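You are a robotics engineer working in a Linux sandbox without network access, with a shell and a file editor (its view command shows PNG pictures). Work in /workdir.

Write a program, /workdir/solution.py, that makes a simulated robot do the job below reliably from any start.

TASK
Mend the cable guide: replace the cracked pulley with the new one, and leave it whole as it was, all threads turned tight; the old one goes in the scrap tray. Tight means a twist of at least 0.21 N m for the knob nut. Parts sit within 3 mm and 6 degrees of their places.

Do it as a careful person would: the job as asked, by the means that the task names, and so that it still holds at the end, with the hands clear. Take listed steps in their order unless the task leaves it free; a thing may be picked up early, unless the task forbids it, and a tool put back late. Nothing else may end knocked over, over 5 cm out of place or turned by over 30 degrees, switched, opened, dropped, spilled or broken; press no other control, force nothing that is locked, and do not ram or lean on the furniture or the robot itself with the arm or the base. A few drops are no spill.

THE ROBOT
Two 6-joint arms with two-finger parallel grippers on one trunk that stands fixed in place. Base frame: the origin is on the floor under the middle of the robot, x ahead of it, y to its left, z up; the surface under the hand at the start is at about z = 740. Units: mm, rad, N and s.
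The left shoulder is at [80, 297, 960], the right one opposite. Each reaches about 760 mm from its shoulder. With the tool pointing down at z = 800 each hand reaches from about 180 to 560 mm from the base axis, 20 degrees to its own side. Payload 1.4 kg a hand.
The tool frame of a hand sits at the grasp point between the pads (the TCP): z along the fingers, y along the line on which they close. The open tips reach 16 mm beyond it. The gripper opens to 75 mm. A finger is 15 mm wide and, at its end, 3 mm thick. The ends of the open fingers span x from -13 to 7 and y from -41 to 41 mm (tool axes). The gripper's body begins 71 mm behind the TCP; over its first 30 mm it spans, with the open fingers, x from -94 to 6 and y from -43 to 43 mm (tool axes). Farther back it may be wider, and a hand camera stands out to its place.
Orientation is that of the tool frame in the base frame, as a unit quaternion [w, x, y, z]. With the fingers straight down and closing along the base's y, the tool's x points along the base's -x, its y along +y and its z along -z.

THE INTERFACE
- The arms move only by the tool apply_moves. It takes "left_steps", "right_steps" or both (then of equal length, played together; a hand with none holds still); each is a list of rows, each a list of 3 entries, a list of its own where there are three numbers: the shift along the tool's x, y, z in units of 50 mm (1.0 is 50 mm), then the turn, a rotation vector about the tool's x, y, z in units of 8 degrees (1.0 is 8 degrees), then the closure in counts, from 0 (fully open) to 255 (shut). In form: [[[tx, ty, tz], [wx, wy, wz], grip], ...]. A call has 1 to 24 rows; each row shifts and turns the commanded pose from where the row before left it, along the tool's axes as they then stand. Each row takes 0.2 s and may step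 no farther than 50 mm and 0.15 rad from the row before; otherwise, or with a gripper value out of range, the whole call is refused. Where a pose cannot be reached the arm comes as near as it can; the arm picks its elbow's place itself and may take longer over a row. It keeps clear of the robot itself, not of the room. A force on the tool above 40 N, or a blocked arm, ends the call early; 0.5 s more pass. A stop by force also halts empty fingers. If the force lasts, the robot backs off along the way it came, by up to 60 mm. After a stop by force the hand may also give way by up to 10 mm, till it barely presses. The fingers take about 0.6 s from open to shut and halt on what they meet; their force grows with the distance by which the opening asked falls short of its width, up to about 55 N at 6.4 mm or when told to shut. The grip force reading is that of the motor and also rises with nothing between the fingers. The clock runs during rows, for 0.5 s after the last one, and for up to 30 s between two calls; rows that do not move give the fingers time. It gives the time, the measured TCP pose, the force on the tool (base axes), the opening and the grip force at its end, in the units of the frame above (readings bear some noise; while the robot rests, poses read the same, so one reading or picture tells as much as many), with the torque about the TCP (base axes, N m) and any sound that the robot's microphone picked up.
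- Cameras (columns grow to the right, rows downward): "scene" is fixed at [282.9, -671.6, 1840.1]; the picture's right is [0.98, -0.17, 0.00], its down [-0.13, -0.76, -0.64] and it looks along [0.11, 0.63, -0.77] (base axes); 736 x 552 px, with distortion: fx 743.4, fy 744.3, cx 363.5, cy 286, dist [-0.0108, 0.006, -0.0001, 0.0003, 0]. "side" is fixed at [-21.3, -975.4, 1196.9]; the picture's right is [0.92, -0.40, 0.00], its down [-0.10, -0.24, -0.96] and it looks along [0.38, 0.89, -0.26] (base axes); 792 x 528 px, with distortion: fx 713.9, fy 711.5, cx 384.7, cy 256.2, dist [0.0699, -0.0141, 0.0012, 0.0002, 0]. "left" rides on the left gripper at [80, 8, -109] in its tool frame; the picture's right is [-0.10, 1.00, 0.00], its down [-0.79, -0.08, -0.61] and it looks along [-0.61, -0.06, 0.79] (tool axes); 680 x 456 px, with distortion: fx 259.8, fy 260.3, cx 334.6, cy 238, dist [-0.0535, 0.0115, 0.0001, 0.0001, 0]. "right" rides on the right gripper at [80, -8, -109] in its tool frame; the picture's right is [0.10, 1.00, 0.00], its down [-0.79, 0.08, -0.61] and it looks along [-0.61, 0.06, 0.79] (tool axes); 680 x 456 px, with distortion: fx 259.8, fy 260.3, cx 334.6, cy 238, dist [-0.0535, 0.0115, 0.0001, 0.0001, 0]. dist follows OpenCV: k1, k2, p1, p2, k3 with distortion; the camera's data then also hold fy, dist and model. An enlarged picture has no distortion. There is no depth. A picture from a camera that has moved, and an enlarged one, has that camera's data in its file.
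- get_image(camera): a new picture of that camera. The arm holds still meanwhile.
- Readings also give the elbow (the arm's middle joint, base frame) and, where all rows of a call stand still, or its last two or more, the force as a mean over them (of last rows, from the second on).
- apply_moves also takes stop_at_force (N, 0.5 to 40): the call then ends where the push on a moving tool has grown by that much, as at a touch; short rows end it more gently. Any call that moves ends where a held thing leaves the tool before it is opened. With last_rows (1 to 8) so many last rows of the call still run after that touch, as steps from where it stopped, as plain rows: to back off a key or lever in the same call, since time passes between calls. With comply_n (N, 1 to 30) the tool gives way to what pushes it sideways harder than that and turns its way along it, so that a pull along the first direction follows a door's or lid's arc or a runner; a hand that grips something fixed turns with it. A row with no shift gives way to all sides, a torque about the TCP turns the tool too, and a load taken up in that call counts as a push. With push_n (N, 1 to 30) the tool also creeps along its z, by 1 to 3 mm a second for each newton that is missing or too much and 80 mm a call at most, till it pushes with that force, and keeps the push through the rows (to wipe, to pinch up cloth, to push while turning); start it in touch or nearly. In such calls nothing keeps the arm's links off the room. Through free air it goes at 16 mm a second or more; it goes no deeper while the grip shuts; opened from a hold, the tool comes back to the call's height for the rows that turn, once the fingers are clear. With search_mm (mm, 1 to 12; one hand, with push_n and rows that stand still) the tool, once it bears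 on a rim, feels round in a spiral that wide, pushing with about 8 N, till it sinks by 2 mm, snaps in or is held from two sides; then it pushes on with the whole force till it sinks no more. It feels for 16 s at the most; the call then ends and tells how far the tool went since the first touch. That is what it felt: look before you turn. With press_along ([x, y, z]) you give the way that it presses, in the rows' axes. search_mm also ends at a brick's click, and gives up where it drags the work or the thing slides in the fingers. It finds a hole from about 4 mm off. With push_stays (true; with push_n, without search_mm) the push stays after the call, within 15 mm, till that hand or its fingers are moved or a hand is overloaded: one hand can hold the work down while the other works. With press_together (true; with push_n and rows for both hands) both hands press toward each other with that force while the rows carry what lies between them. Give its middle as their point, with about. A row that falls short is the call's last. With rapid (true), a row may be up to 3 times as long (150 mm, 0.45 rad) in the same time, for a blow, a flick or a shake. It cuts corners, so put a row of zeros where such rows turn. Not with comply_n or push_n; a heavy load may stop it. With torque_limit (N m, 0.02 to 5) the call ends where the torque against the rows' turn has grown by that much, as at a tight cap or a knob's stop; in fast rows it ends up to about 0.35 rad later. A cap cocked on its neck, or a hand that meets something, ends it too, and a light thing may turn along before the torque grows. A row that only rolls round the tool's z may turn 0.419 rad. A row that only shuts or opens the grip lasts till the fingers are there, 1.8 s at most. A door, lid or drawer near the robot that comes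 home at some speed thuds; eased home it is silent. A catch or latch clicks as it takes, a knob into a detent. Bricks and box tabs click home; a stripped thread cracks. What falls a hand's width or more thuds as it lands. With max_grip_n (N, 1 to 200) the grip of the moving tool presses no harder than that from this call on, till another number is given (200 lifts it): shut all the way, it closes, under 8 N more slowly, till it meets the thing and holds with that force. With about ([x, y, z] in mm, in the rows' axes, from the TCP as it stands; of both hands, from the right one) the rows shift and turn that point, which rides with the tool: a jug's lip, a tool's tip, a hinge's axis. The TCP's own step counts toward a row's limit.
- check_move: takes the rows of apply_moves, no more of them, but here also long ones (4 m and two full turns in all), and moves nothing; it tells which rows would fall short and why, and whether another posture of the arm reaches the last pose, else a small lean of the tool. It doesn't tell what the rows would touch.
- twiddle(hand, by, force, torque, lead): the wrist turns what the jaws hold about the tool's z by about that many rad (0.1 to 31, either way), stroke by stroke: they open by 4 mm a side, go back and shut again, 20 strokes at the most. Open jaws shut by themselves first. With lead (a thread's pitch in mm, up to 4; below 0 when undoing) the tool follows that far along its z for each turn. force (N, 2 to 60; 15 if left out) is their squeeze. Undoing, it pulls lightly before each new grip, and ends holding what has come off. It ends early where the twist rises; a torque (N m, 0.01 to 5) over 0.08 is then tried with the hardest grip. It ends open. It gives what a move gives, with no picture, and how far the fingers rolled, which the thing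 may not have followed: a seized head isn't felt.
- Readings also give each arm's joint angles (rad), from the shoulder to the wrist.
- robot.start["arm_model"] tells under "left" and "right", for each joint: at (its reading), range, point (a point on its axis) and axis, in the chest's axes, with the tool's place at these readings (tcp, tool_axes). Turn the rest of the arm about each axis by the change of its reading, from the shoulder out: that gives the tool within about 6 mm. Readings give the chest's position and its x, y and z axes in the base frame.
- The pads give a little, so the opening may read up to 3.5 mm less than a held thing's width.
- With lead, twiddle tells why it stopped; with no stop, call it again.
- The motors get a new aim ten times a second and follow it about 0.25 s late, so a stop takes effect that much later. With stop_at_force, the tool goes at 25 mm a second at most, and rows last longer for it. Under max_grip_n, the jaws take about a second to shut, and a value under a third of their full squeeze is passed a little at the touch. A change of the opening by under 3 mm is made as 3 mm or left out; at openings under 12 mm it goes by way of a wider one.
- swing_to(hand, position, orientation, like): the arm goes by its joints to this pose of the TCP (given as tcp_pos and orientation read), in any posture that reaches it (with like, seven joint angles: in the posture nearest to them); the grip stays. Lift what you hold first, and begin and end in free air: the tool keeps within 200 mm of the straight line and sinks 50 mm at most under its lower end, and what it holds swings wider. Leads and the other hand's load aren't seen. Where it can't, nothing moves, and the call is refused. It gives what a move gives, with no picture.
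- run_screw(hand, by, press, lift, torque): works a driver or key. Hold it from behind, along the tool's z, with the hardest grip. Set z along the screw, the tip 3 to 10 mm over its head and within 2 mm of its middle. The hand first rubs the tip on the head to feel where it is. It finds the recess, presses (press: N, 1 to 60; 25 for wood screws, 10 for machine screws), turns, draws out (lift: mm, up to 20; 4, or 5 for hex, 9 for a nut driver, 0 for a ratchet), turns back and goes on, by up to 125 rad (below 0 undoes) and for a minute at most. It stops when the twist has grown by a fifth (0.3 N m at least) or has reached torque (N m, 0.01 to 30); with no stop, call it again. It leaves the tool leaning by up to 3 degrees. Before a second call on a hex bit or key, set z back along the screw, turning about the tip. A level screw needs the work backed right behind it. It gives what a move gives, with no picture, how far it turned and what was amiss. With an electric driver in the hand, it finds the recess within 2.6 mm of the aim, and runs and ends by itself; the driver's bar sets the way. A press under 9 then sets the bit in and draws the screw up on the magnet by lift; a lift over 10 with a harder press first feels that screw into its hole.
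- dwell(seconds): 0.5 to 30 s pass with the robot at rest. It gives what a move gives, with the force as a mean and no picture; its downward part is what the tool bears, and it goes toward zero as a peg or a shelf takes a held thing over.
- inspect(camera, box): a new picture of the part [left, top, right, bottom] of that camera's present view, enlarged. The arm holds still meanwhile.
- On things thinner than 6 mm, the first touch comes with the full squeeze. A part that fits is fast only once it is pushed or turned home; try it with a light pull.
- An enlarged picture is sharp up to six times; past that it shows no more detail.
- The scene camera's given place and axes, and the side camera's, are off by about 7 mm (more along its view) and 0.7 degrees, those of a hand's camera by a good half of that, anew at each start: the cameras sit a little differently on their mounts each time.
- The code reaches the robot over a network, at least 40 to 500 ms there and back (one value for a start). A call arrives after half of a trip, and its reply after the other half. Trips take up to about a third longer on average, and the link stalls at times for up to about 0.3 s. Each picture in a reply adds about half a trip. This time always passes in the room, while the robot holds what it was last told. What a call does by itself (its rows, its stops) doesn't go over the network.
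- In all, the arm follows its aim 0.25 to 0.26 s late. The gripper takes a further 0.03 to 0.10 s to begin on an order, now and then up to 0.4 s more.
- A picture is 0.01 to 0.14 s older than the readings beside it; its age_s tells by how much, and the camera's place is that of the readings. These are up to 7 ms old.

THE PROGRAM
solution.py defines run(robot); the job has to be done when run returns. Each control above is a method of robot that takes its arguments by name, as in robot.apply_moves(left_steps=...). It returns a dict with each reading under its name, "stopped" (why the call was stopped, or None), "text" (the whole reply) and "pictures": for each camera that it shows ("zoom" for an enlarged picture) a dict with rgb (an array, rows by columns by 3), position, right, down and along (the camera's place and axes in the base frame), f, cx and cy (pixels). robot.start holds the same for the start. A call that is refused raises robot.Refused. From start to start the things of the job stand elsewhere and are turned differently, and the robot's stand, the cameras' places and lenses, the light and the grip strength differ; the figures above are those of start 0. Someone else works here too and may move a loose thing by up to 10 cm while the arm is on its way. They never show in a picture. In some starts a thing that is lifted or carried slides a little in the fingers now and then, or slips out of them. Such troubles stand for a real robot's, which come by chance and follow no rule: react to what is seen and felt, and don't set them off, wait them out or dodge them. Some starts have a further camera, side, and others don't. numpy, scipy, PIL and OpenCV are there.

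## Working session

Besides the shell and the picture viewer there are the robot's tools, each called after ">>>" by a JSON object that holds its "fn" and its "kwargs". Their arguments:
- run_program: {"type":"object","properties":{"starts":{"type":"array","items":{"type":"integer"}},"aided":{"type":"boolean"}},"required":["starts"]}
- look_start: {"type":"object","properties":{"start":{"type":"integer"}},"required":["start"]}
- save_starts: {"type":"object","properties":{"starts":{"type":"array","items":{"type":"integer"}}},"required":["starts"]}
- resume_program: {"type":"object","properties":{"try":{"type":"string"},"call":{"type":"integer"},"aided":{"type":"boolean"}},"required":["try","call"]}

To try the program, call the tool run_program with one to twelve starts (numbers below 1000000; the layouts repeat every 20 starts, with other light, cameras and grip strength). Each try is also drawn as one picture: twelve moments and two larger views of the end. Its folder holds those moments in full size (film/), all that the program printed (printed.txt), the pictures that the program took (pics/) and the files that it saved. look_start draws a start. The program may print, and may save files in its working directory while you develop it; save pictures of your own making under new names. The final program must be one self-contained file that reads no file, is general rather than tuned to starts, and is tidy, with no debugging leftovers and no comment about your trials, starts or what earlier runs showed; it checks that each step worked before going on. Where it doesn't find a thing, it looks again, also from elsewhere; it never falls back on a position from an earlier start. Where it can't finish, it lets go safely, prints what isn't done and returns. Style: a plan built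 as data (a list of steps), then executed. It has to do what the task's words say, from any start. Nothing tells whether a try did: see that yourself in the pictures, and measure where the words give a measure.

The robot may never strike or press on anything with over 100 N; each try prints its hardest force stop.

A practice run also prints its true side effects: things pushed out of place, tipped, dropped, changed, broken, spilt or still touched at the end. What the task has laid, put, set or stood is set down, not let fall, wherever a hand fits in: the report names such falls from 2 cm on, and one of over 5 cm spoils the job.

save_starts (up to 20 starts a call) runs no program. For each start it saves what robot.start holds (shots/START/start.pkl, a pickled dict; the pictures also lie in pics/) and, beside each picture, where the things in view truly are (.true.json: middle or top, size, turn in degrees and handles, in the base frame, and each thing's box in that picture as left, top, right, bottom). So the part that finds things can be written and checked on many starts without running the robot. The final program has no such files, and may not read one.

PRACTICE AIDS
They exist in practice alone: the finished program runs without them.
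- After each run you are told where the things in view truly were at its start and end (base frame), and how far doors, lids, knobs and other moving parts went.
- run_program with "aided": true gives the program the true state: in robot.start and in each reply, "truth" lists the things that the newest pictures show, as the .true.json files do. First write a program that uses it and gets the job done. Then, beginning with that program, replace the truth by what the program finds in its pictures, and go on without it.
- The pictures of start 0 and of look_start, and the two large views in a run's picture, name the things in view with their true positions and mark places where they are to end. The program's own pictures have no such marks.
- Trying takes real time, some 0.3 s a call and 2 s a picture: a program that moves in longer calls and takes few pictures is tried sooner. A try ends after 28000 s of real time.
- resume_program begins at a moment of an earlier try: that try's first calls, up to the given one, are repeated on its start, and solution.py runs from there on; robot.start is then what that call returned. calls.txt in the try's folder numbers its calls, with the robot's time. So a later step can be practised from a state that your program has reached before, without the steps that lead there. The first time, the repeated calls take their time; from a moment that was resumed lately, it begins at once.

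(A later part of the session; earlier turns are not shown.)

```bash
cd /workdir/dev; cat shapes.py arm.py
```

```text
from vision import *  # DEV

# ---------------------------------------------------------------- the parts' sizes (mm)

BOARD_Z = 753.0  # the parts board's top, near enough: the cameras measure from the guide itself
STUD_Y = 56.0
STUD_TOP = 64.0
AXLE_TOP = 48.3
PLATE = box_outline(38, 80, 7, 2.5)
STAR = star_outline((13.9, 1.9))
BAR_OUTLINE = box_outline(17, 73, 17, 2.5)
TRAY_RIM = box_outline(55, 60, 9, 3.0)


def frame_shape():
    shape = Shape().rim(PLATE, 7.5, kind=GREEN).block(37.9, 79.9, 7, 0, 7.5)
    for sign in (1, -1):
        stud = (0, sign * STUD_Y)
        shape.pillar(8, 8, 38, stud).rim(circle(8), 8, stud, 1).rim(circle(7.8), 38, stud)
        shape.pillar(4, 38, STUD_TOP - 1.5, stud).rim(circle(3.0, 0.7), STUD_TOP, stud)
        for half, at in (((6, 64), (sign * 44.5, 0)), ((24.5, 6), (0, sign * 86.5))):
            points, normals = box_outline(*half, 0, 4.0)
            outer = normals @ at > -1
            shape.rim((points[outer], normals[outer]), 6.1, at).block(*half, 0, 0, 6, at)
    return shape.pillar(5, 10, AXLE_TOP - 1.5).rim(circle(3.9, 0.7), AXLE_TOP)


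def nut_shape():
    shape = Shape().rim(STAR, 15.6).rim(STAR, 6.2, side=1).rim(circle(4.5, 1.0), 15.9)
    shape.fringe = 4.5
    return shape.block(11.5, 11.5, 11.5, 6.5, 15.5).block(4, 4, 4, 0, 6)


def bar_shape():
    shape = Shape().rim(BAR_OUTLINE, 7.4).rim(BAR_OUTLINE, 0.6, side=1)
    for y, radius in ((-STUD_Y, 4.6), (0, 5.5), (STUD_Y, 4.6)):
        shape.rim(circle(radius, 1.0), 8, (0, y))
    return shape.block(16.9, 72.9, 16.9, 0.6, 7.4)


def collar_shape():
    shape = Shape().rim(circle(11, 1.0), 8.5).rim(circle(11, 1.0), 0.5, side=1)
    return shape.rim(circle(5.3, 1.0), 8.6).pillar(11, 0.5, 8.5)


def pulley_shape():
    shape = Shape().rim(circle(26, 2.0), 17.3).rim(circle(5.25, 1.0), 17.4)
    for z in (12.9, 5.3, 1.0):
        shape.rim(circle(26, 3.5), z, side=1)
    return shape.block(25.9, 25.9, 25.9, 13, 17.3).block(25.9, 25.9, 25.9, 1, 5.3).block(20, 20, 20, 5, 13)


def fixtures_shape():
    """What stands round the guide: the table, the board, its two rails and the leaning leaflet."""
    shape = Shape().block(900, 900, 0, -60, -19).block(135, 350, 0, -13, -6, (-30, 0))
    for y in (185, 255):
        shape.block(31, 5, 0, 0, 8, (-32, y))
    for top in range(0, 260, 15):
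        shape.block(100, 235, 0, -13, top, (213 + 0.72 * top, 0))
    return shape


def body_shape():
    """The robot's beam and the feet of its arms, with the margin that it keeps round them (base frame)."""
    shape = Shape().block(115, 450, 0, 600, 865, (60, 0))
    for y in (300, -300):
        shape.block(48, 48, 48, 855, 1000, (60, y))
    return shape


def hand_hull(gap):
    """Points on the outside of the fingers, the gripper and its camera, in the tool's axes."""
    half = gap / 2
    levels = ((16, (-6, 7), (half, half + 4)), (0, (-18, -5, 7), (half, half + 6)),
              (-12, (-28, -10, 8), (half, half + 8)), (-26, (-43, -18, 8), (half, half + 13)),
              (-40, (-58, -25, 8), (half, half + 19)), (-71, (-94, -44, 6), (15, 45)),
              (-105, (-94, 6, 105), (15, 45)), (-140, (-94, 110), (20, 60)))
    return np.array([(x, sign * y, z) for z, xs, ys in levels for x in xs for y in ys for sign in (1, -1)], float)


FRAME, FIXTURES, BODY = frame_shape(), fixtures_shape(), body_shape()
TRAY = Shape().rim(TRAY_RIM, 30, kind=RED).block(55, 60, 9, 0, 30)

# outline: of the top face; width: between the fingers; tip: the fingertips' height over the part's
# foot; period: the turn that leaves it looking the same (0 for any); peg: the top of what it goes on
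Kind = namedtuple("Kind", "shape outline height width tip period peg")
NUT = Kind(nut_shape(), STAR, 16.0, 28.5, 3.5, 72 * DEG, STUD_TOP)
BAR = Kind(bar_shape(), BAR_OUTLINE, 8.0, 34.0, 1.0, 180 * DEG, STUD_TOP)
COLLAR = Kind(collar_shape(), circle(11), 9.0, 22.0, 1.2, 0.0, AXLE_TOP)
PULLEY = Kind(pulley_shape(), circle(26), 18.0, 52.0, 1.5, 0.0, AXLE_TOP)
from shapes import *  # DEV

# ---------------------------------------------------------------- the arms

class Trouble(Exception):
    """A step cannot go on."""


class Stopped(Trouble):
    """A move has ended before its goal."""


def gap_between(T, target):
    return np.r_[target[:3, 3] - T[:3, 3], rotvec(target[:3, :3] @ T[:3, :3].T)]


def between(a, b, share):
    step = gap_between(a, b) * share
    return pose(a[:3, 3] + step[:3], rot(step[3:]) @ a[:3, :3])


class Chain:
    """An arm's kinematics, from the robot's own model of it."""

    MOVING = [0, 1, 3, 4, 5, 6]

    def __init__(self, start, side):
        model = start["arm_model"][side]
        chest = np.array(start["chest position"])
        self.rest, self.limits, points, axes = (
            np.array(model[key], float)[self.MOVING] for key in ("at", "range", "point", "axis"))
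        self.points = points + chest
        self.axes = axes / np.linalg.norm(axes, axis=1)[:, None]
        self.tool = pose(model["tcp"] + chest, nearest_rotation(np.array(model["tool_axes"]).T))

    def forward(self, q):
        """The tool's pose and the Jacobian."""
        R, t = np.eye(3), np.zeros(3)
        axes, points = np.zeros((6, 3)), np.zeros((6, 3))
        for j in range(6):
            axes[j], points[j] = R @ self.axes[j], R @ self.points[j] + t
            R = R @ rot(self.axes[j] * (q[j] - self.rest[j]))
            t = points[j] - R @ self.points[j]
        T = pose(t, R) @ self.tool
        return T, np.r_[np.cross(axes, T[:3, 3] - points).T, axes.T]

    def inverse(self, target, seed=None):
        """Joint angles for a pose, or None."""
        q = np.array(self.rest if seed is None else seed, float)
        weights = np.array([1, 1, 1, 200, 200, 200.0])
        for _ in range(30):
            T, J = self.forward(q)
            miss = gap_between(T, target) * weights
            if norm(miss) < 0.01:
                return q
            J = J * weights[:, None]
            step = np.linalg.solve(J.T @ J + np.eye(6) * min(200, 4 * norm(miss)), J.T @ miss)
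            q = np.clip(q + step * min(1, 0.5 / np.abs(step).max()), *self.limits.T)
        return None

    def adjust(self, change, pivot):
        """Takes in a change of the joints' zeros, of the base's pose (about a pivot) and of the tool's."""
        turn = rot(change[9:12])
        base = pose(pivot + change[6:9] - turn @ pivot, turn)
        self.rest = self.rest - change[:6]
        self.points, self.axes = apply(base, self.points), self.axes @ turn.T
        self.tool = base @ self.tool @ pose(change[12:15], rot(change[15:]))


class Arm:
    """One arm. Its joints stick, so each is aimed past its goal by a lag that is learnt on the way.

    Poses are true ones: they come from a model of the arm that a Kalman filter keeps fitted to
    what the hand's camera sees.
    """

    ROW_S = 0.2
    TRAIL_S = np.array([0.05, 0.05, 0.05, 0.2, 0.25, 0.25])
    PLAY = np.array([2.8, 1.3, 1.0, 1.8, 1.6, 0.0]) / 1000
    DOUBT = np.repeat([0.03, 0.03, 12.0, 0.03, 4.0, 0.02], 3)
    SLACK = np.array([1.5, 0.8, 0.6, 0.9, 0.9, 0.6]) / 1000  # the doubt that a joint's move adds
    DRIFT = np.repeat([0.35, 0.0012, 0.05, 0.0002], 3)  # the doubt that 30 mm of travel add
    SIGHT = np.repeat([0.12, 0.0012], 3)
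    BENT = 0.5  # the elbow's least angle: it is straight at 0.24

    def __init__(self, robot, side):
        self.robot, self.side = robot, side
        self.nominal, self.model = Chain(robot.start, side), Chain(robot.start, side)
        self.doubt = np.diag(self.DOUBT ** 2)
        self.lag_middle = np.array([0, 0, -0.010, 0.003, 0, 0])
        self.lag_half = np.array([0.011, 0.027, 0.014, 0.018, 0.016, 0.012])
        self.closure = 0
        self.q = self.nominal.rest.copy()
        self.take(robot.start)
        self.aim, self.seen_at = self.q.copy(), self.q.copy()
        self.camera = View(robot.start["pictures"][side])
        self.nominal_mount = inv(self.nominal.forward(self.motors)[0]) @ self.camera.pose
        self.mount = self.nominal_mount
        self.wood = None  # the board's colour, as this camera shows it
        self.load = None
        self.calibrated = False
        self.resting = False

    def take(self, reply):
        side = self.side
        w, x, y, z = reply[side + "_orientation"]
        read = pose(reply[side + "_tcp_pos"], Rotation.from_quat([x, y, z, w]).as_matrix())
        self.take_pose(read, 0.0007, np.array(reply[side + "_joint angles"])[Chain.MOVING])
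        self.read = np.array(reply[side + "_joint angles"])[Chain.MOVING]  # DBG
        self.gap = reply[side + "_finger_gap"]
        self.force = np.array(reply[side + "_ft_force"])
        self.torque = np.array(reply[side + "_wrist_torque"])
        self.reply = reply  # DBG

    def take_pose(self, read, blur, angles):
        """Finds the motors' angles from the tool's pose as read, with its blur (rad), and the angles as read."""
        T, J = self.nominal.forward(angles)
        weights = 1 / np.repeat([0.08, blur], 3)
        J = J * weights[:, None]
        self.motors = angles + np.linalg.solve(J.T @ J + np.eye(6) / 0.0007 ** 2, J.T @ (gap_between(T, read) * weights))
        self.q = np.clip(self.q, self.motors - self.PLAY, self.motors + self.PLAY)

    @property
    def pose(self):
        return self.model.forward(self.q)[0]

    @property
    def eye(self):
        return self.pose @ self.mount

    @property
    def emptied(self):
        """Whether the fingers have lost their load."""
        return self.load is not None and self.gap < self.load.kind.width - 6

    def bearing(self, place):
        """The direction from the arm's foot to a place."""
        return math.atan2(*(place - self.nominal.points[0])[1::-1])

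    def distance(self, place):
        return norm((place - self.nominal.points[0])[:2])

    def correct(self, landmark, fit):
        """Fits the model to a landmark whose pose is known and has been measured in a picture."""
        T, J = self.model.forward(self.q)
        one, none = np.eye(3), np.zeros((3, 3))
        tool, axes = T[:3, :3], landmark[:3, :3]
        lever = np.cross(one, T[:3, 3] - landmark[:3, 3]).T
        H = np.block([[J[:3], one, lever, tool, none], [J[3:], none, one, none, tool]])
        carry = np.block([[axes, lever @ axes], [none, axes]])
        noise = 6 * carry @ fit.covariance @ carry.T + np.diag(self.SIGHT ** 2)
        moved, self.seen_at = np.abs(self.q - self.seen_at), self.q.copy()
        travel = np.clip(moved @ (400, 400, 400, 250, 200, 60) / 30, 0.15, 3)
        self.doubt += np.diag(np.r_[self.SLACK ** 2 * np.clip(moved / 0.002, 0.1, 1), self.DRIFT ** 2 * travel])
        gain = self.doubt @ H.T @ np.linalg.inv(H @ self.doubt @ H.T + noise)
        miss = gap_between(T, landmark @ inv(fit.pose) @ inv(self.mount))
        self.model.adjust(gain @ miss, landmark[:3, 3])
        self.doubt -= gain @ H @ self.doubt
        note('  look %.2f %d' % fit[1:3], miss[:3].round(1), (miss[3:] / DEG).round(1), np.sqrt(np.diag(noise))[:3].round(1))  # DBG

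    def room(self, target, gap):
        """How far a pose keeps the joints from their limits (rad) and the hand from the body (in 100 mm)."""
        q = self.model.inverse(target)
        if q is None:
            return -1.0
        low, high = self.model.limits.T
        body = BODY.distance(apply(self.nominal.forward(q)[0], hand_hull(gap))).min()
        return float(min((q - low).min(), (high - q).min(), q[2] - self.BENT, body / 100))

    def joints_for(self, target, seed):
        q = self.model.inverse(target, seed)
        if q is None or q[2] < self.BENT - 0.05:
            raise Trouble(f"the {self.side} arm cannot reach {np.round(target[:3, 3])}")
        return q

    def play(self, aims, closures=None, **options):
        """Sends joint aims as rows."""
        closures = [self.closure] * len(aims) if closures is None else closures
        longest = 3 if options.get("rapid") else 1
        low, high = self.nominal.limits.T
        last, rows = self.nominal.forward(self.aim)[0], []
        for aim, closure in zip(aims, closures):
            aim = np.clip(aim, low + 0.005, high - 0.005)
            origin, target = last, self.nominal.forward(aim)[0]
            step = gap_between(origin, target)
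            pieces = int(max(norm(step[:3]) / 48, norm(step[3:]) / 0.145) / longest) + 1
            for piece in range(1, pieces + 1):
                here = between(origin, target, piece / pieces)
                row = inv(last) @ here
                rows.append([(row[:3, 3] / 50).round(6).tolist(),
                             (rotvec(row[:3, :3]) / (8 * DEG)).round(6).tolist(), int(closure)])
                last = here
        for first in range(0, len(rows), 24):
            chunk = rows[first:first + 24]
            reply = self.robot.apply_moves(**{self.side + "_steps": chunk}, **options)
            self.take(reply)
            self.closure = chunk[-1][2]
            if reply["stopped"] or "out of reach" in reply["text"]:
                self.aim = self.motors.copy()
                raise Stopped(reply["stopped"] or f"the way is out of the {self.side} arm's reach")
        self.aim = aim

    def renew_aim(self):
        """Gives the arm its aim afresh, in free air: after a stop, rows start from a pose not known exactly."""
        aim = self.q + self.lag_middle
        T = self.nominal.forward(aim)[0]
        x, y, z, w = Rotation.from_matrix(T[:3, :3]).as_quat().tolist()
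        with suppress(self.robot.Refused):
            self.take(self.robot.swing_to(hand=self.side, position=T[:3, 3].tolist(), orientation=[w, x, y, z],
                                          like=np.insert(aim, 2, 0).tolist()))
            self.aim = aim

    def aims_along(self, path):
        """Aims that take the joints along a path of joint angles, and the way each last moves."""
        steps = np.diff(np.r_[[self.q], path], axis=0)
        ahead = np.r_[steps[1:], np.zeros((1, 6))]
        moving = np.ptp(np.r_[[self.q], path], axis=0) > 0.0012
        ways = np.sign(steps + 0.5 * ahead) * moving
        aims = path + self.lag_middle + ways * self.lag_half + self.TRAIL_S * (steps + ahead) / 2 / self.ROW_S
        ready = self.q + self.lag_middle + 0.8 * ways[0] * self.lag_half
        rest = path[-1] + self.lag_middle + ways[-1] * self.lag_half
        return [ready, *aims, rest, rest], ways[-1]

    def follow(self, path, learn=True, **options):
        """Takes the joints along a path; in free air it learns from where they come to rest."""
        for piece in np.array_split(np.array(path), (len(path) - 1) // 20 + 1):
            before = self.q.copy()
            aims, ways = self.aims_along(piece)
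            self.play(aims, **options)
            if self.emptied:
                raise Stopped(f"the {self.load.name} has slipped out of the fingers")
            if norm(gap_between(self.pose, self.model.forward(piece[-1])[0])[:3]) > 30:
                self.aim = self.motors.copy()
                raise Stopped(f"the {self.side} arm has fallen short of its goal")
            self.q = before
            for motors in piece + self.motors - piece[-1]:
                self.q = np.clip(self.q, motors - self.PLAY, motors + self.PLAY)
            if learn:
                short = piece[-1] - self.q
                stuck = np.abs(self.q - before) < 0.001
                short = np.where(stuck, ways * np.maximum(ways * short, 0.003), short) * np.abs(ways)
                self.lag_middle = np.clip(self.lag_middle + 0.55 * short, -0.04, 0.04)
                self.lag_half = np.clip(self.lag_half + 0.25 * ways * np.clip(short, -0.01, 0.01), 0.005, 0.045)

    def glide(self, *targets, speed=120.0, spin=0.6, **options):
        """Moves the tool along straight lines, at a speed (mm/s) and a rate of turn (rad/s)."""
        here, q, path = self.pose, self.q, []
        for target in targets:
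            step = gap_between(here, target)
            if path and norm(step) < 1e-3:
                continue
            count = int(max(norm(step[:3]) / speed, norm(step[3:]) / spin) / self.ROW_S) + 1
            for k in range(1, count + 1):
                q = self.joints_for(between(here, target, k / count), q)
                path.append(q)
            here = target
        self.follow(path, **options)

    def sweep(self, start, end, stride=1000.0, roll=0.8):
        """Poses from one to another that roll the wrist the way round that its joint allows."""
        headings = []
        for T in (start, end):
            bearing = self.bearing(T[:3, 3])
            headings.append(bearing + wrap(heading_of(T) - bearing))
        ends = [pose(T[:3, 3], rot(-UP * heading) @ T[:3, :3]) for T, heading in zip((start, end), headings)]
        poses = []
        count = int(max(norm(end[:2, 3] - start[:2, 3]) / stride, abs(headings[1] - headings[0]) / roll)) + 1
        for share in np.arange(1, count + 1) / count:
            T = between(*ends, share)
            poses.append(pose(T[:3, 3], rot(UP * np.interp(share, (0, 1), headings)) @ T[:3, :3]))
        return poses

    def settle(self, target, across, height, angle, tries=3):
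        """Creeps on until the tool is in place, by the finest joints that can do it."""
        weights = 1 / np.array([across, across, height, angle, angle, angle])
        for _ in range(tries):
            T, J = self.model.forward(self.q)
            miss, J = gap_between(T, target) * weights, J * weights[:, None]
            if max(norm(miss[:2]), abs(miss[2]), norm(miss[3:])) < 1:
                return
            for joints in ([3, 4, 5], [0, 3, 4, 5], [0, 2, 3, 4, 5], [0, 1, 2, 3, 4, 5]):
                step = np.zeros(6)
                step[joints] = np.linalg.lstsq(J[:, joints], miss, rcond=None)[0]
                left = miss - J @ step
                if max(2 * norm(left[:2]), abs(left[2]), norm(left[3:])) < 0.8:
                    break
            self.follow([self.q + step])

    def landing(self, grasp, place):
        """How the load would miss a place if the shoulder alone took it down, and the Jacobian of that."""
        T, J = self.model.forward(self.q)
        J[:3] += np.cross(J[3:].T, T[:3, :3] @ grasp[:3, 3]).T
        arc = J[:, 1] / J[2, 1]
        miss = gap_between(T @ grasp, place)
        return miss - arc * miss[2], J - np.outer(arc, J[2])

    def steer(self, grasp, place, angle, tries=4):
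        """Turns the wrist, the finest part of the arm, until a dip would land the load at a place."""
        for _ in range(tries):
            miss, J = self.landing(grasp, place)
            if norm(miss[:2]) < 0.45 and abs(miss[5]) < angle:
                return
            self.follow([self.q + np.r_[0, 0, 0, np.linalg.solve(J[[0, 1, 5], 3:], miss[[0, 1, 5]])]])

    def dip(self, depth, **options):
        """Lowers the tool by the shoulder alone: with the other joints stuck, its path is known exactly."""
        turn = -depth / self.model.forward(self.q)[1][2, 1]
        count = int(abs(depth) / 2) + 1
        self.follow([self.q + np.eye(6)[1] * turn * k / count for k in range(1, count + 1)], **options)

    def grip(self, gap, **options):
        """Opens or shuts the fingers, with the joints left free to give either way."""
        closure = round(255 * (1 - gap / 75))
        self.play([self.q + self.lag_middle] * 3, [self.closure, closure, closure], **options)

    def picture(self, points=None, margin=12):
        """A picture from the hand's camera, enlarged round some points if they are given."""
        if points is None:
            view = View(self.robot.get_image(camera=self.side)["pictures"][self.side])
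        else:
            box = self.camera.box_round(apply(inv(self.eye), points), margin)
            view = View(self.robot.inspect(camera=self.side, box=box)["pictures"]["zoom"])
        self.take_pose(view.pose @ inv(self.nominal_mount), 0.002, self.motors)
        return view
```

```bash
cd /workdir/dev; cat cell.py
```

```text
from arm import *  # DEV

# ---------------------------------------------------------------- what is known of the bench

LEAN = 11 * DEG  # puts the wrist right over the fingertips, so that the hand can turn on the spot
TRAVEL_Z = BOARD_Z + 105  # the tool's height on its way from place to place
CLEARANCE = 13.0  # between what is carried and what it passes
EASY_REACH = 490.0  # from an arm's foot: farther out it is nearly stretched, and moves coarsely
CLOSE_X = 260.0  # nearer to the robot than this, its own body is in the hand's way


def hand_over(height, yaw, lean=LEAN):
    """The tool's pose with its pads on the z axis and its fingertips at a height."""
    axes = downward(yaw, lean)
    pads = axes @ (0, 0, 11)
    lowest = min((axes @ (x, 0, 16))[2] for x in (7, -4))
    return pose((-pads[0], -pads[1], height - lowest), axes)


def raised(T, height):
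    return shifted(T, UP * height)


def aloft(T):
    return raised(T, max(0.0, TRAVEL_Z - T[2, 3]))


def apart(a, b):
    """The level distance between two poses."""
    return norm(a[:2, 3] - b[:2, 3])


def box_corners(half_x, half_y, low, high):
    return np.array([(x, y, z) for x in (-half_x, half_x) for y in (-half_y, half_y) for z in (low, high)], float)


def on_plane(points):
    return np.c_[points, np.zeros(len(points))]


class Part:
    """A part of the guide, with its seat and its spot, on either side, for putting it by (the guide's axes)."""

    def __init__(self, name, kind, seat, spot, colour, seated=True):
        self.name, self.kind, self.seat, self.spot = name, kind, pose(seat), np.array(spot, float)
        self.colour = colour  # brightness and blueness, as logarithms of their ratios to the wood's
        self.seated = seated  # on its peg
        self.lost = False
        self.pose = None  # in the base frame, while it rests somewhere
        self.grasp = None  # in the tool's axes, while it is held

    @property
    def size(self):
        return float(np.linalg.norm(self.kind.outline[0], axis=1).max())

    @property
    def level(self):
        """Whether it lies flat on the board."""
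        return abs(self.pose[2, 3] - BOARD_Z) < 3 and tilt_of(self.pose) < 2.5 * DEG

    def yaws(self, step=6 * DEG):
        period = self.kind.period
        return np.arange(0, period, step) - period / 2 if period else [0.0]

    def likeness(self, view, top, wood):
        """How well (0 to 1) the colour of a top face at this pose suits the part."""
        points, normals = self.kind.outline
        red, green, blue = np.log((view.colour_at(apply(top, on_plane(points - 3 * normals))) + 5) / (wood + 5))
        self.seen_colour = (round(float(green), 2), round(float(blue - red), 2))  # DBG
        brightness, blueness = self.colour
        return float(np.exp(-0.5 * (((green - brightness) / 0.7) ** 2 + ((blue - red - blueness) / 0.22) ** 2)))


class Bench:
    """Where things are, how the cameras find them, and how a hand can get at them."""

    def __init__(self, robot):
        self.robot = robot
        self.arms = [Arm(robot, "left"), Arm(robot, "right")]
        self.guide = None
        self.tray = None
        self.parts = {part.name: part for part in (
            Part("left nut", NUT, (0, STUD_Y, 46), (10, 138), (-0.7, 0.4)),
            Part("right nut", NUT, (0, -STUD_Y, 46), (10, 138), (-0.7, 0.4)),
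            Part("cover bar", BAR, (0, 0, 38), (-100, 0), (0.3, 0.4)),
            Part("collar", COLLAR, (0, 0, 28), (-50, 135), (0.0, -0.5)),
            Part("cracked pulley", PULLEY, (0, 0, 10), (-110, 135), (-0.2, 0.0)),
            Part("new pulley", PULLEY, (0, 0, 10), (-110, 135), (0.3, 0.35), seated=False))}

    def set_guide(self, place):
        place = flat(place[0, 3], place[1, 3], BOARD_Z, yaw_of(place))
        for part in self.parts.values():
            if part.seated:
                part.pose = place @ (part.seat if part.pose is None else inv(self.guide) @ part.pose)
        self.guide = place

    def things(self, skip=None):
        """The frame and the resting parts, each as a shape and its pose."""
        return [(FRAME, self.guide)] + [(part.kind.shape, part.pose) for part in self.parts.values()
                                        if part is not skip and part.pose is not None]

    def covers(self, arm, eye, skip=None):
        """All that may hide something from a hand's camera, in the camera's axes."""
        tool = inv(arm.mount)
        held = [] if arm.load in (None, skip) else [(arm.load.kind.shape, tool @ arm.load.grasp)]
        return [(shape, inv(eye) @ place) for shape, place in self.things(skip)] + held + [(Fingers(arm.gap), tool)]

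    # ------------------------------------------------------------ seeing

    @staticmethod
    def sight_guide(views):
        """Where some pictures show the guide's green plate, the likeliest place first."""
        middle = flat(420, 0, BOARD_Z)
        places = [place for view in views for place in find_outline(
            view, inv(view.pose) @ raised(middle, 8), PLATE, 300, np.arange(-24, 25, 6) * DEG, GREEN, count=2)]
        note('  guide', [np.round(place, 2) for place in sorted(places, reverse=True)[:3]])  # DBG
        return [middle @ flat(x, y, 0, yaw) for score, x, y, yaw in sorted(places, reverse=True) if score > 0.3]

    def sight_tray(self, arm, place, radius):
        """Looks for the scrap tray's red rim round a place; tells whether it is there."""
        view = arm.picture(apply(place, box_corners(radius + 60, radius + 60, 0, 30)))
        rim = flat(*place[:2, 3], BOARD_Z + 30, yaw_of(place))
        covers = self.covers(arm, arm.eye)
        places = find_outline(view, inv(arm.eye) @ rim, TRAY_RIM, radius, np.arange(-90, 90, 6) * DEG, RED, covers, 1)
        note('  tray', np.round(places, 2))  # DBG
        if not places or places[0][0] < 0.45:
            return False
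        _, x, y, yaw = places[0]
        self.tray = rim @ flat(x, y, -30, yaw)
        record('tray', view, TRAY, Fit(inv(arm.eye) @ self.tray, places[0][0], 0, None), covers)  # DBG
        return True

    def sight(self, arm, part, place, radius):
        """Where round a place the camera sees something like a loose part, the likeliest first."""
        kind, found = part.kind, []
        view = arm.picture(apply(place, box_corners(radius + part.size, radius + part.size, 0, 20)))
        eye, top = arm.eye, flat(*place[:2, 3], BOARD_Z + kind.height - 2, yaw_of(place))
        covers = [(shape, T) for shape, T in self.covers(arm, eye, part) if shape is not FRAME]
        for score, x, y, yaw in find_outline(view, inv(eye) @ top, kind.outline, radius, part.yaws(), ANY, covers, 10):
            face = top @ flat(x, y, 0, yaw)
            found.append((score * part.likeness(view, inv(eye) @ face, arm.wood), raised(face, -kind.height)))
        found.sort(key=lambda entry: -entry[0])
        note('  sight', part.name, [(round(s, 2), p[:2, 3].round()) for s, p in found[:4]])  # DBG
        return [place for score, place in found[:2] if score > 0.15]

    def find_mount(self, arm):
        """Finds how the camera really sits on the hand, from the fingers in its picture."""
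        view = arm.picture(apply(arm.pose, [(7, y, z) for y in (-55, 55) for z in (16, -40)]), 4)
        starts = np.random.default_rng(0).normal(size=(12, 3)) * 2.5
        fit = max((best_fit(view, Fingers(arm.gap), inv(arm.nominal_mount) @ pose(start), [4, 4, 4, .007, .007, .007])
                   for start in starts), key=merit)
        record('fingers', view, Fingers(arm.gap), fit, [])  # DBG
        note('  fingers %.2f %d' % fit[1:3], gap_between(arm.nominal_mount, inv(fit.pose)))  # DBG
        if fit.score < 0.55:
            raise Trouble(f"the {arm.side} camera does not show its fingers clearly")
        arm.mount = inv(fit.pose)

    def see_frame(self, arm, radius=0.0):
        """The frame's fit in a new picture, searched for within a radius if need be; or None."""
        eye = arm.eye
        if len(visible_edges(arm.camera, FRAME, inv(eye) @ self.guide, self.covers(arm, eye)[1:])[0]) < 110:
            return None
        view = arm.picture(apply(self.guide, box_corners(50 + radius, 92 + radius, 0, 40)), 8)
        guess = inv(arm.eye) @ self.guide

        def fit_at(T, spread):
            return best_fit(view, FRAME, T, spread, self.covers(arm, self.guide @ inv(T))[1:], tries=18, middle=20)

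        fits = [fit_at(guess, [4, 4, 4, .02, .02, .02])]
        if radius or fits[0].score < 0.68:
            yaws = np.arange(-10, 11, 2) * DEG if radius else [0.0]
            places = find_outline(view, guess @ pose(UP * 8), PLATE, radius + 15, yaws, GREEN,
                                  self.covers(arm, arm.eye)[-1:], count=2)
            fits += [fit_at(guess @ flat(x, y, 0, yaw), [10, 10, 10, .06, .06, .06]) for _, x, y, yaw in places]
        fit = max(fits, key=merit)
        record('frame', view, FRAME, fit, self.covers(arm, self.guide @ inv(fit.pose))[1:])  # DBG
        if fit.score < 0.55 or fit.count < 100:
            note('  no frame %.2f %d' % fit[1:3])  # DBG
            return None
        if arm.wood is None:
            arm.wood = view.colour_at(apply(fit.pose, on_plane(box_outline(75, 115, 30, 8)[0])))
        return fit

    def look(self, arm):
        """Puts the arm's model right by the frame; tells whether the frame could be seen."""
        fit = self.see_frame(arm) or self.see_frame(arm, 25)
        if fit:
            arm.correct(self.guide, fit)
        return fit is not None

    def locate(self, arm, part, radius=14.0):
        """Looks for a loose part near its last place; tells whether it is there."""
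        kind, reach = part.kind, part.size + radius
        top = part.pose @ pose(UP * kind.height)
        view = arm.picture(apply(top, box_corners(reach, reach, -kind.height, 0)), 4)
        eye = arm.eye
        covers = self.covers(arm, eye, part)
        guesses = [inv(eye) @ top @ flat(x, y, -kind.height, yaw) for _, x, y, yaw in
                   find_outline(view, inv(eye) @ top, kind.outline, radius, part.yaws(), others=covers)]
        fits = [best_fit(view, kind.shape, guess, [8, 8, *play, 0.3 if kind.period else 0.01], covers, tries=10,
                         middle=kind.height) for play in ((1.5, .01, .01), (10, .25, .25)) for guess in guesses]
        if not fits:
            return False
        fit = preferred(fits[:len(guesses)], fits[len(guesses):])
        likeness = part.likeness(view, fit.pose @ pose(UP * kind.height), arm.wood)
        record(part.name, view, kind.shape, fit, covers)  # DBG
        note('  locate', part.name, '%.2f %d' % fit[1:3], (eye @ fit.pose)[:3, 3].round(1), 'tilt %.1f' % (tilt_of(eye @ fit.pose) / DEG), 'like %.2f' % likeness, part.seen_colour)  # DBG
        if fit.score < 0.52 or fit.count < 40 or likeness < 0.05:
            return False
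        part.pose = eye @ fit.pose
        return True

    def gauge(self, arm, part, heights):
        """Finds a part on its peg, at one of some heights over its seat; gives that height, or None."""
        kind, seat = part.kind, self.guide @ part.seat
        halves = np.abs(kind.outline[0]).max(0) + 2
        view = arm.picture(apply(seat, box_corners(*halves, min(heights), max(heights) + kind.height)), 4)
        eye = arm.eye
        covers = self.covers(arm, eye, part)
        yaws = part.yaws(18 * DEG) if kind is NUT else [0.0]
        spread = [0.5, 0.5, 3, .02, .02, 0.3 if kind is NUT else 0.01]
        fit = max((best_fit(view, kind.shape, inv(eye) @ seat @ flat(0, 0, height, yaw), spread, covers, tries=3,
                            middle=kind.height) for height in heights for yaw in yaws), key=merit)
        found = inv(seat) @ eye @ fit.pose
        record(part.name, view, kind.shape, fit, covers)  # DBG
        note('  gauge', part.name, '%.2f %d' % fit[1:3], found[:3, 3].round(1), 'tilt %.1f yaw %.0f' % (tilt_of(found) / DEG, yaw_of(found) / DEG))  # DBG
        if fit.score < 0.45 or fit.count < 25 or norm(found[:2, 3]) > 2.5:
            return None
        part.pose = seat @ flat(0, 0, found[2, 3], yaw_of(found))
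        return found[2, 3]

    def see_load(self, arm):
        """Measures how the held part sits between the fingers; tells whether it could."""
        part, kind = arm.load, arm.load.kind
        halves = np.abs(kind.outline[0]).max(0) + 5
        view = arm.picture(apply(arm.pose @ part.grasp, box_corners(*halves, -4, kind.height + 2)), 4)
        covers = self.covers(arm, arm.eye, part)[-1:]
        guesses = [inv(arm.mount) @ part.grasp @ flat(0, 0, 0, yaw)
                   for yaw in (part.yaws(18 * DEG) if kind is NUT else [0.0])]
        fit = preferred(*([best_fit(view, kind.shape, guess, [*play, 0.3 if kind is NUT else 0.02], covers, tries=10,
                                    middle=kind.height) for guess in guesses]
                          for play in ((1.5, 1.5, 0.8, .015, .015), (5, 5, 4, .15, .15))))
        record('held ' + part.name, view, kind.shape, fit, covers)  # DBG
        change = gap_between(arm.pose @ part.grasp, arm.eye @ fit.pose)  # DBG
        note('  load', part.name, '%.2f %d' % fit[1:3], (arm.mount @ fit.pose)[:3, 3].round(1), change[:3].round(1), (change[3:] / DEG).round(1), arm.gap)  # DBG
        if fit.score < 0.45:
            return False
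        part.grasp = arm.mount @ fit.pose
        return True

    # ------------------------------------------------------------ planning

    def obstacles(self, skip, tray=True):
        things = self.things(skip) + [(FIXTURES, self.guide), (BODY, pose())]
        return things + [(TRAY, self.tray)] * (tray and self.tray is not None)

    def headroom(self, arm, hand):
        """How low the tool may be at this place for its load to pass over everything."""
        part = arm.load
        outline = on_plane(part.kind.outline[0][::2])
        points = np.r_[hand_hull(arm.gap), apply(part.grasp, np.r_[outline, outline * 0.55, outline[:1] * 0])]
        points = apply(hand, points)
        drops = np.arange(hand[2, 3] - TRAVEL_Z, points[:, 2].min() - BOARD_Z - CLEARANCE, 4.0)
        tried = (points[None] - drops[:, None, None] * UP).reshape(-1, 3)
        room = np.min([shape.distance(apply(inv(place), tried)) for shape, place in self.obstacles(part)], axis=0)
        clear = np.cumprod(room.reshape(len(drops), len(points)).min(1) > CLEARANCE).sum()
        height = TRAVEL_Z - 4.0 * max(clear - 1, 0)
        while height < TRAVEL_Z and -1 < arm.room(raised(hand, height - hand[2, 3]), arm.gap) < 0.03:
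            height += 4
        return height

    def choose(self, arm, hands, part, tray, spare):
        """Of some tool poses, the one that the arm reaches with most room for the hand."""
        gap = part.kind.width + 18
        hull = hand_hull(gap)
        obstacles = [(shape, inv(place)) for shape, place in self.obstacles(part, tray)]
        now, ranked = arm.pose, []
        for hand in hands:
            roll = abs(wrap(heading_of(hand) - arm.bearing(hand[:3, 3])))
            if roll > 2.05 - 0.05 * spare:
                continue
            room = np.min([shape.distance(apply(back @ hand, hull)) for shape, back in obstacles], axis=0)
            way = gap_between(now, hand)
            change = 25 * norm(way[3:]) if norm(way[:2]) < 20 else 0
            if room.min() > 1.5 * spare - 1:
                cramp = (np.maximum(9 - room, 0) ** 2).sum() / 4
                ranked.append((4 * roll + change + cramp + 60 * abs(hand[2, 1]), hand))
        for _, hand in sorted(ranked, key=lambda pair: pair[0]):
            if arm.room(hand, gap) > 0.05 + 0.08 * spare and arm.room(aloft(hand), gap) > 0.02 + 0.06 * spare:
                return hand
        return None

    def grasp_for(self, arm, part, place=None, spare=False):
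        """A pose in which the arm can take the part (with room to spare, if asked), or None."""
        place = part.pose if place is None else place
        yaws = (90, -90) if part.kind is BAR else range(0, 360, 10)
        tip = part.kind.tip + (2.5 if place[2, 3] < BOARD_Z - 4 or tilt_of(place) > 3 * DEG else 0)
        for lean in (LEAN, *np.array([20, 0, 32, -12, 44, -25]) * DEG):
            hands = [place @ hand_over(tip, yaw * DEG, lean) for yaw in yaws]
            hand = self.choose(arm, hands, part, not self.in_tray(place), spare)
            if hand is not None:
                return hand
        return None

    def release_for(self, arm, place, spare=False):
        """A pose in which the arm's load stands at a place (the bar the same way round if it can), or None."""
        part = arm.load
        for yaws in ([0], [180]) if part.kind is BAR else [range(0, 360, 10)]:
            hands = [place @ flat(0, 0, 0, yaw * DEG) @ inv(part.grasp) for yaw in yaws]
            hand = self.choose(arm, hands, part, not self.in_tray(place), spare)
            if hand is not None:
                return hand
        return None

    @staticmethod
    def squared(arm, place):
        """The place, turned about its upright as the load now is (the bar: end for end or not at all)."""
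        yaw = yaw_of(inv(place) @ arm.pose @ arm.load.grasp)
        return place @ flat(0, 0, 0, math.pi * round(yaw / math.pi) if arm.load.kind is BAR else yaw)

    def in_tray(self, place):
        return self.tray is not None and TRAY.distance(apply(inv(self.tray), place[None, :3, 3]), 0)[0] < 0

    def is_scrapped(self, part):
        return part.pose is not None and self.in_tray(part.pose) and tilt_of(part.pose) < 12 * DEG

    def free_spots(self, arm, taker):
        """Places on the bare board with room for an arm's load, the handiest for both arms first."""
        part = arm.load
        outline = on_plane(part.kind.outline[0])

        def cost(cell):
            place = apply(self.guide, (*cell, 0))
            farthest = max(arm.distance(place), taker.distance(place))
            return (norm((cell[0], abs(cell[1])) - part.spot) + 0.3 * norm((place - arm.pose[:3, 3])[:2])
                    + 0.1 * farthest + 3 * max(farthest - EASY_REACH, 0) + 3 * max(CLOSE_X - place[0], 0))

        for cell in sorted(((x, y) for x in range(-130, 71, 10) for y in range(-165, 166, 15)), key=cost):
            place = self.guide @ flat(*cell, 0)
            if all(shape.distance(apply(inv(at) @ place, outline), BOARD_Z + 1 - at[2, 3]).min() > 22
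                   for shape, at in self.obstacles(part)):
                yield place

    def nearest_arm(self, place):
        return min(self.arms, key=lambda arm: arm.distance(place[:3, 3]))

    def other(self, arm):
        return self.arms[1 - self.arms.index(arm)]
```

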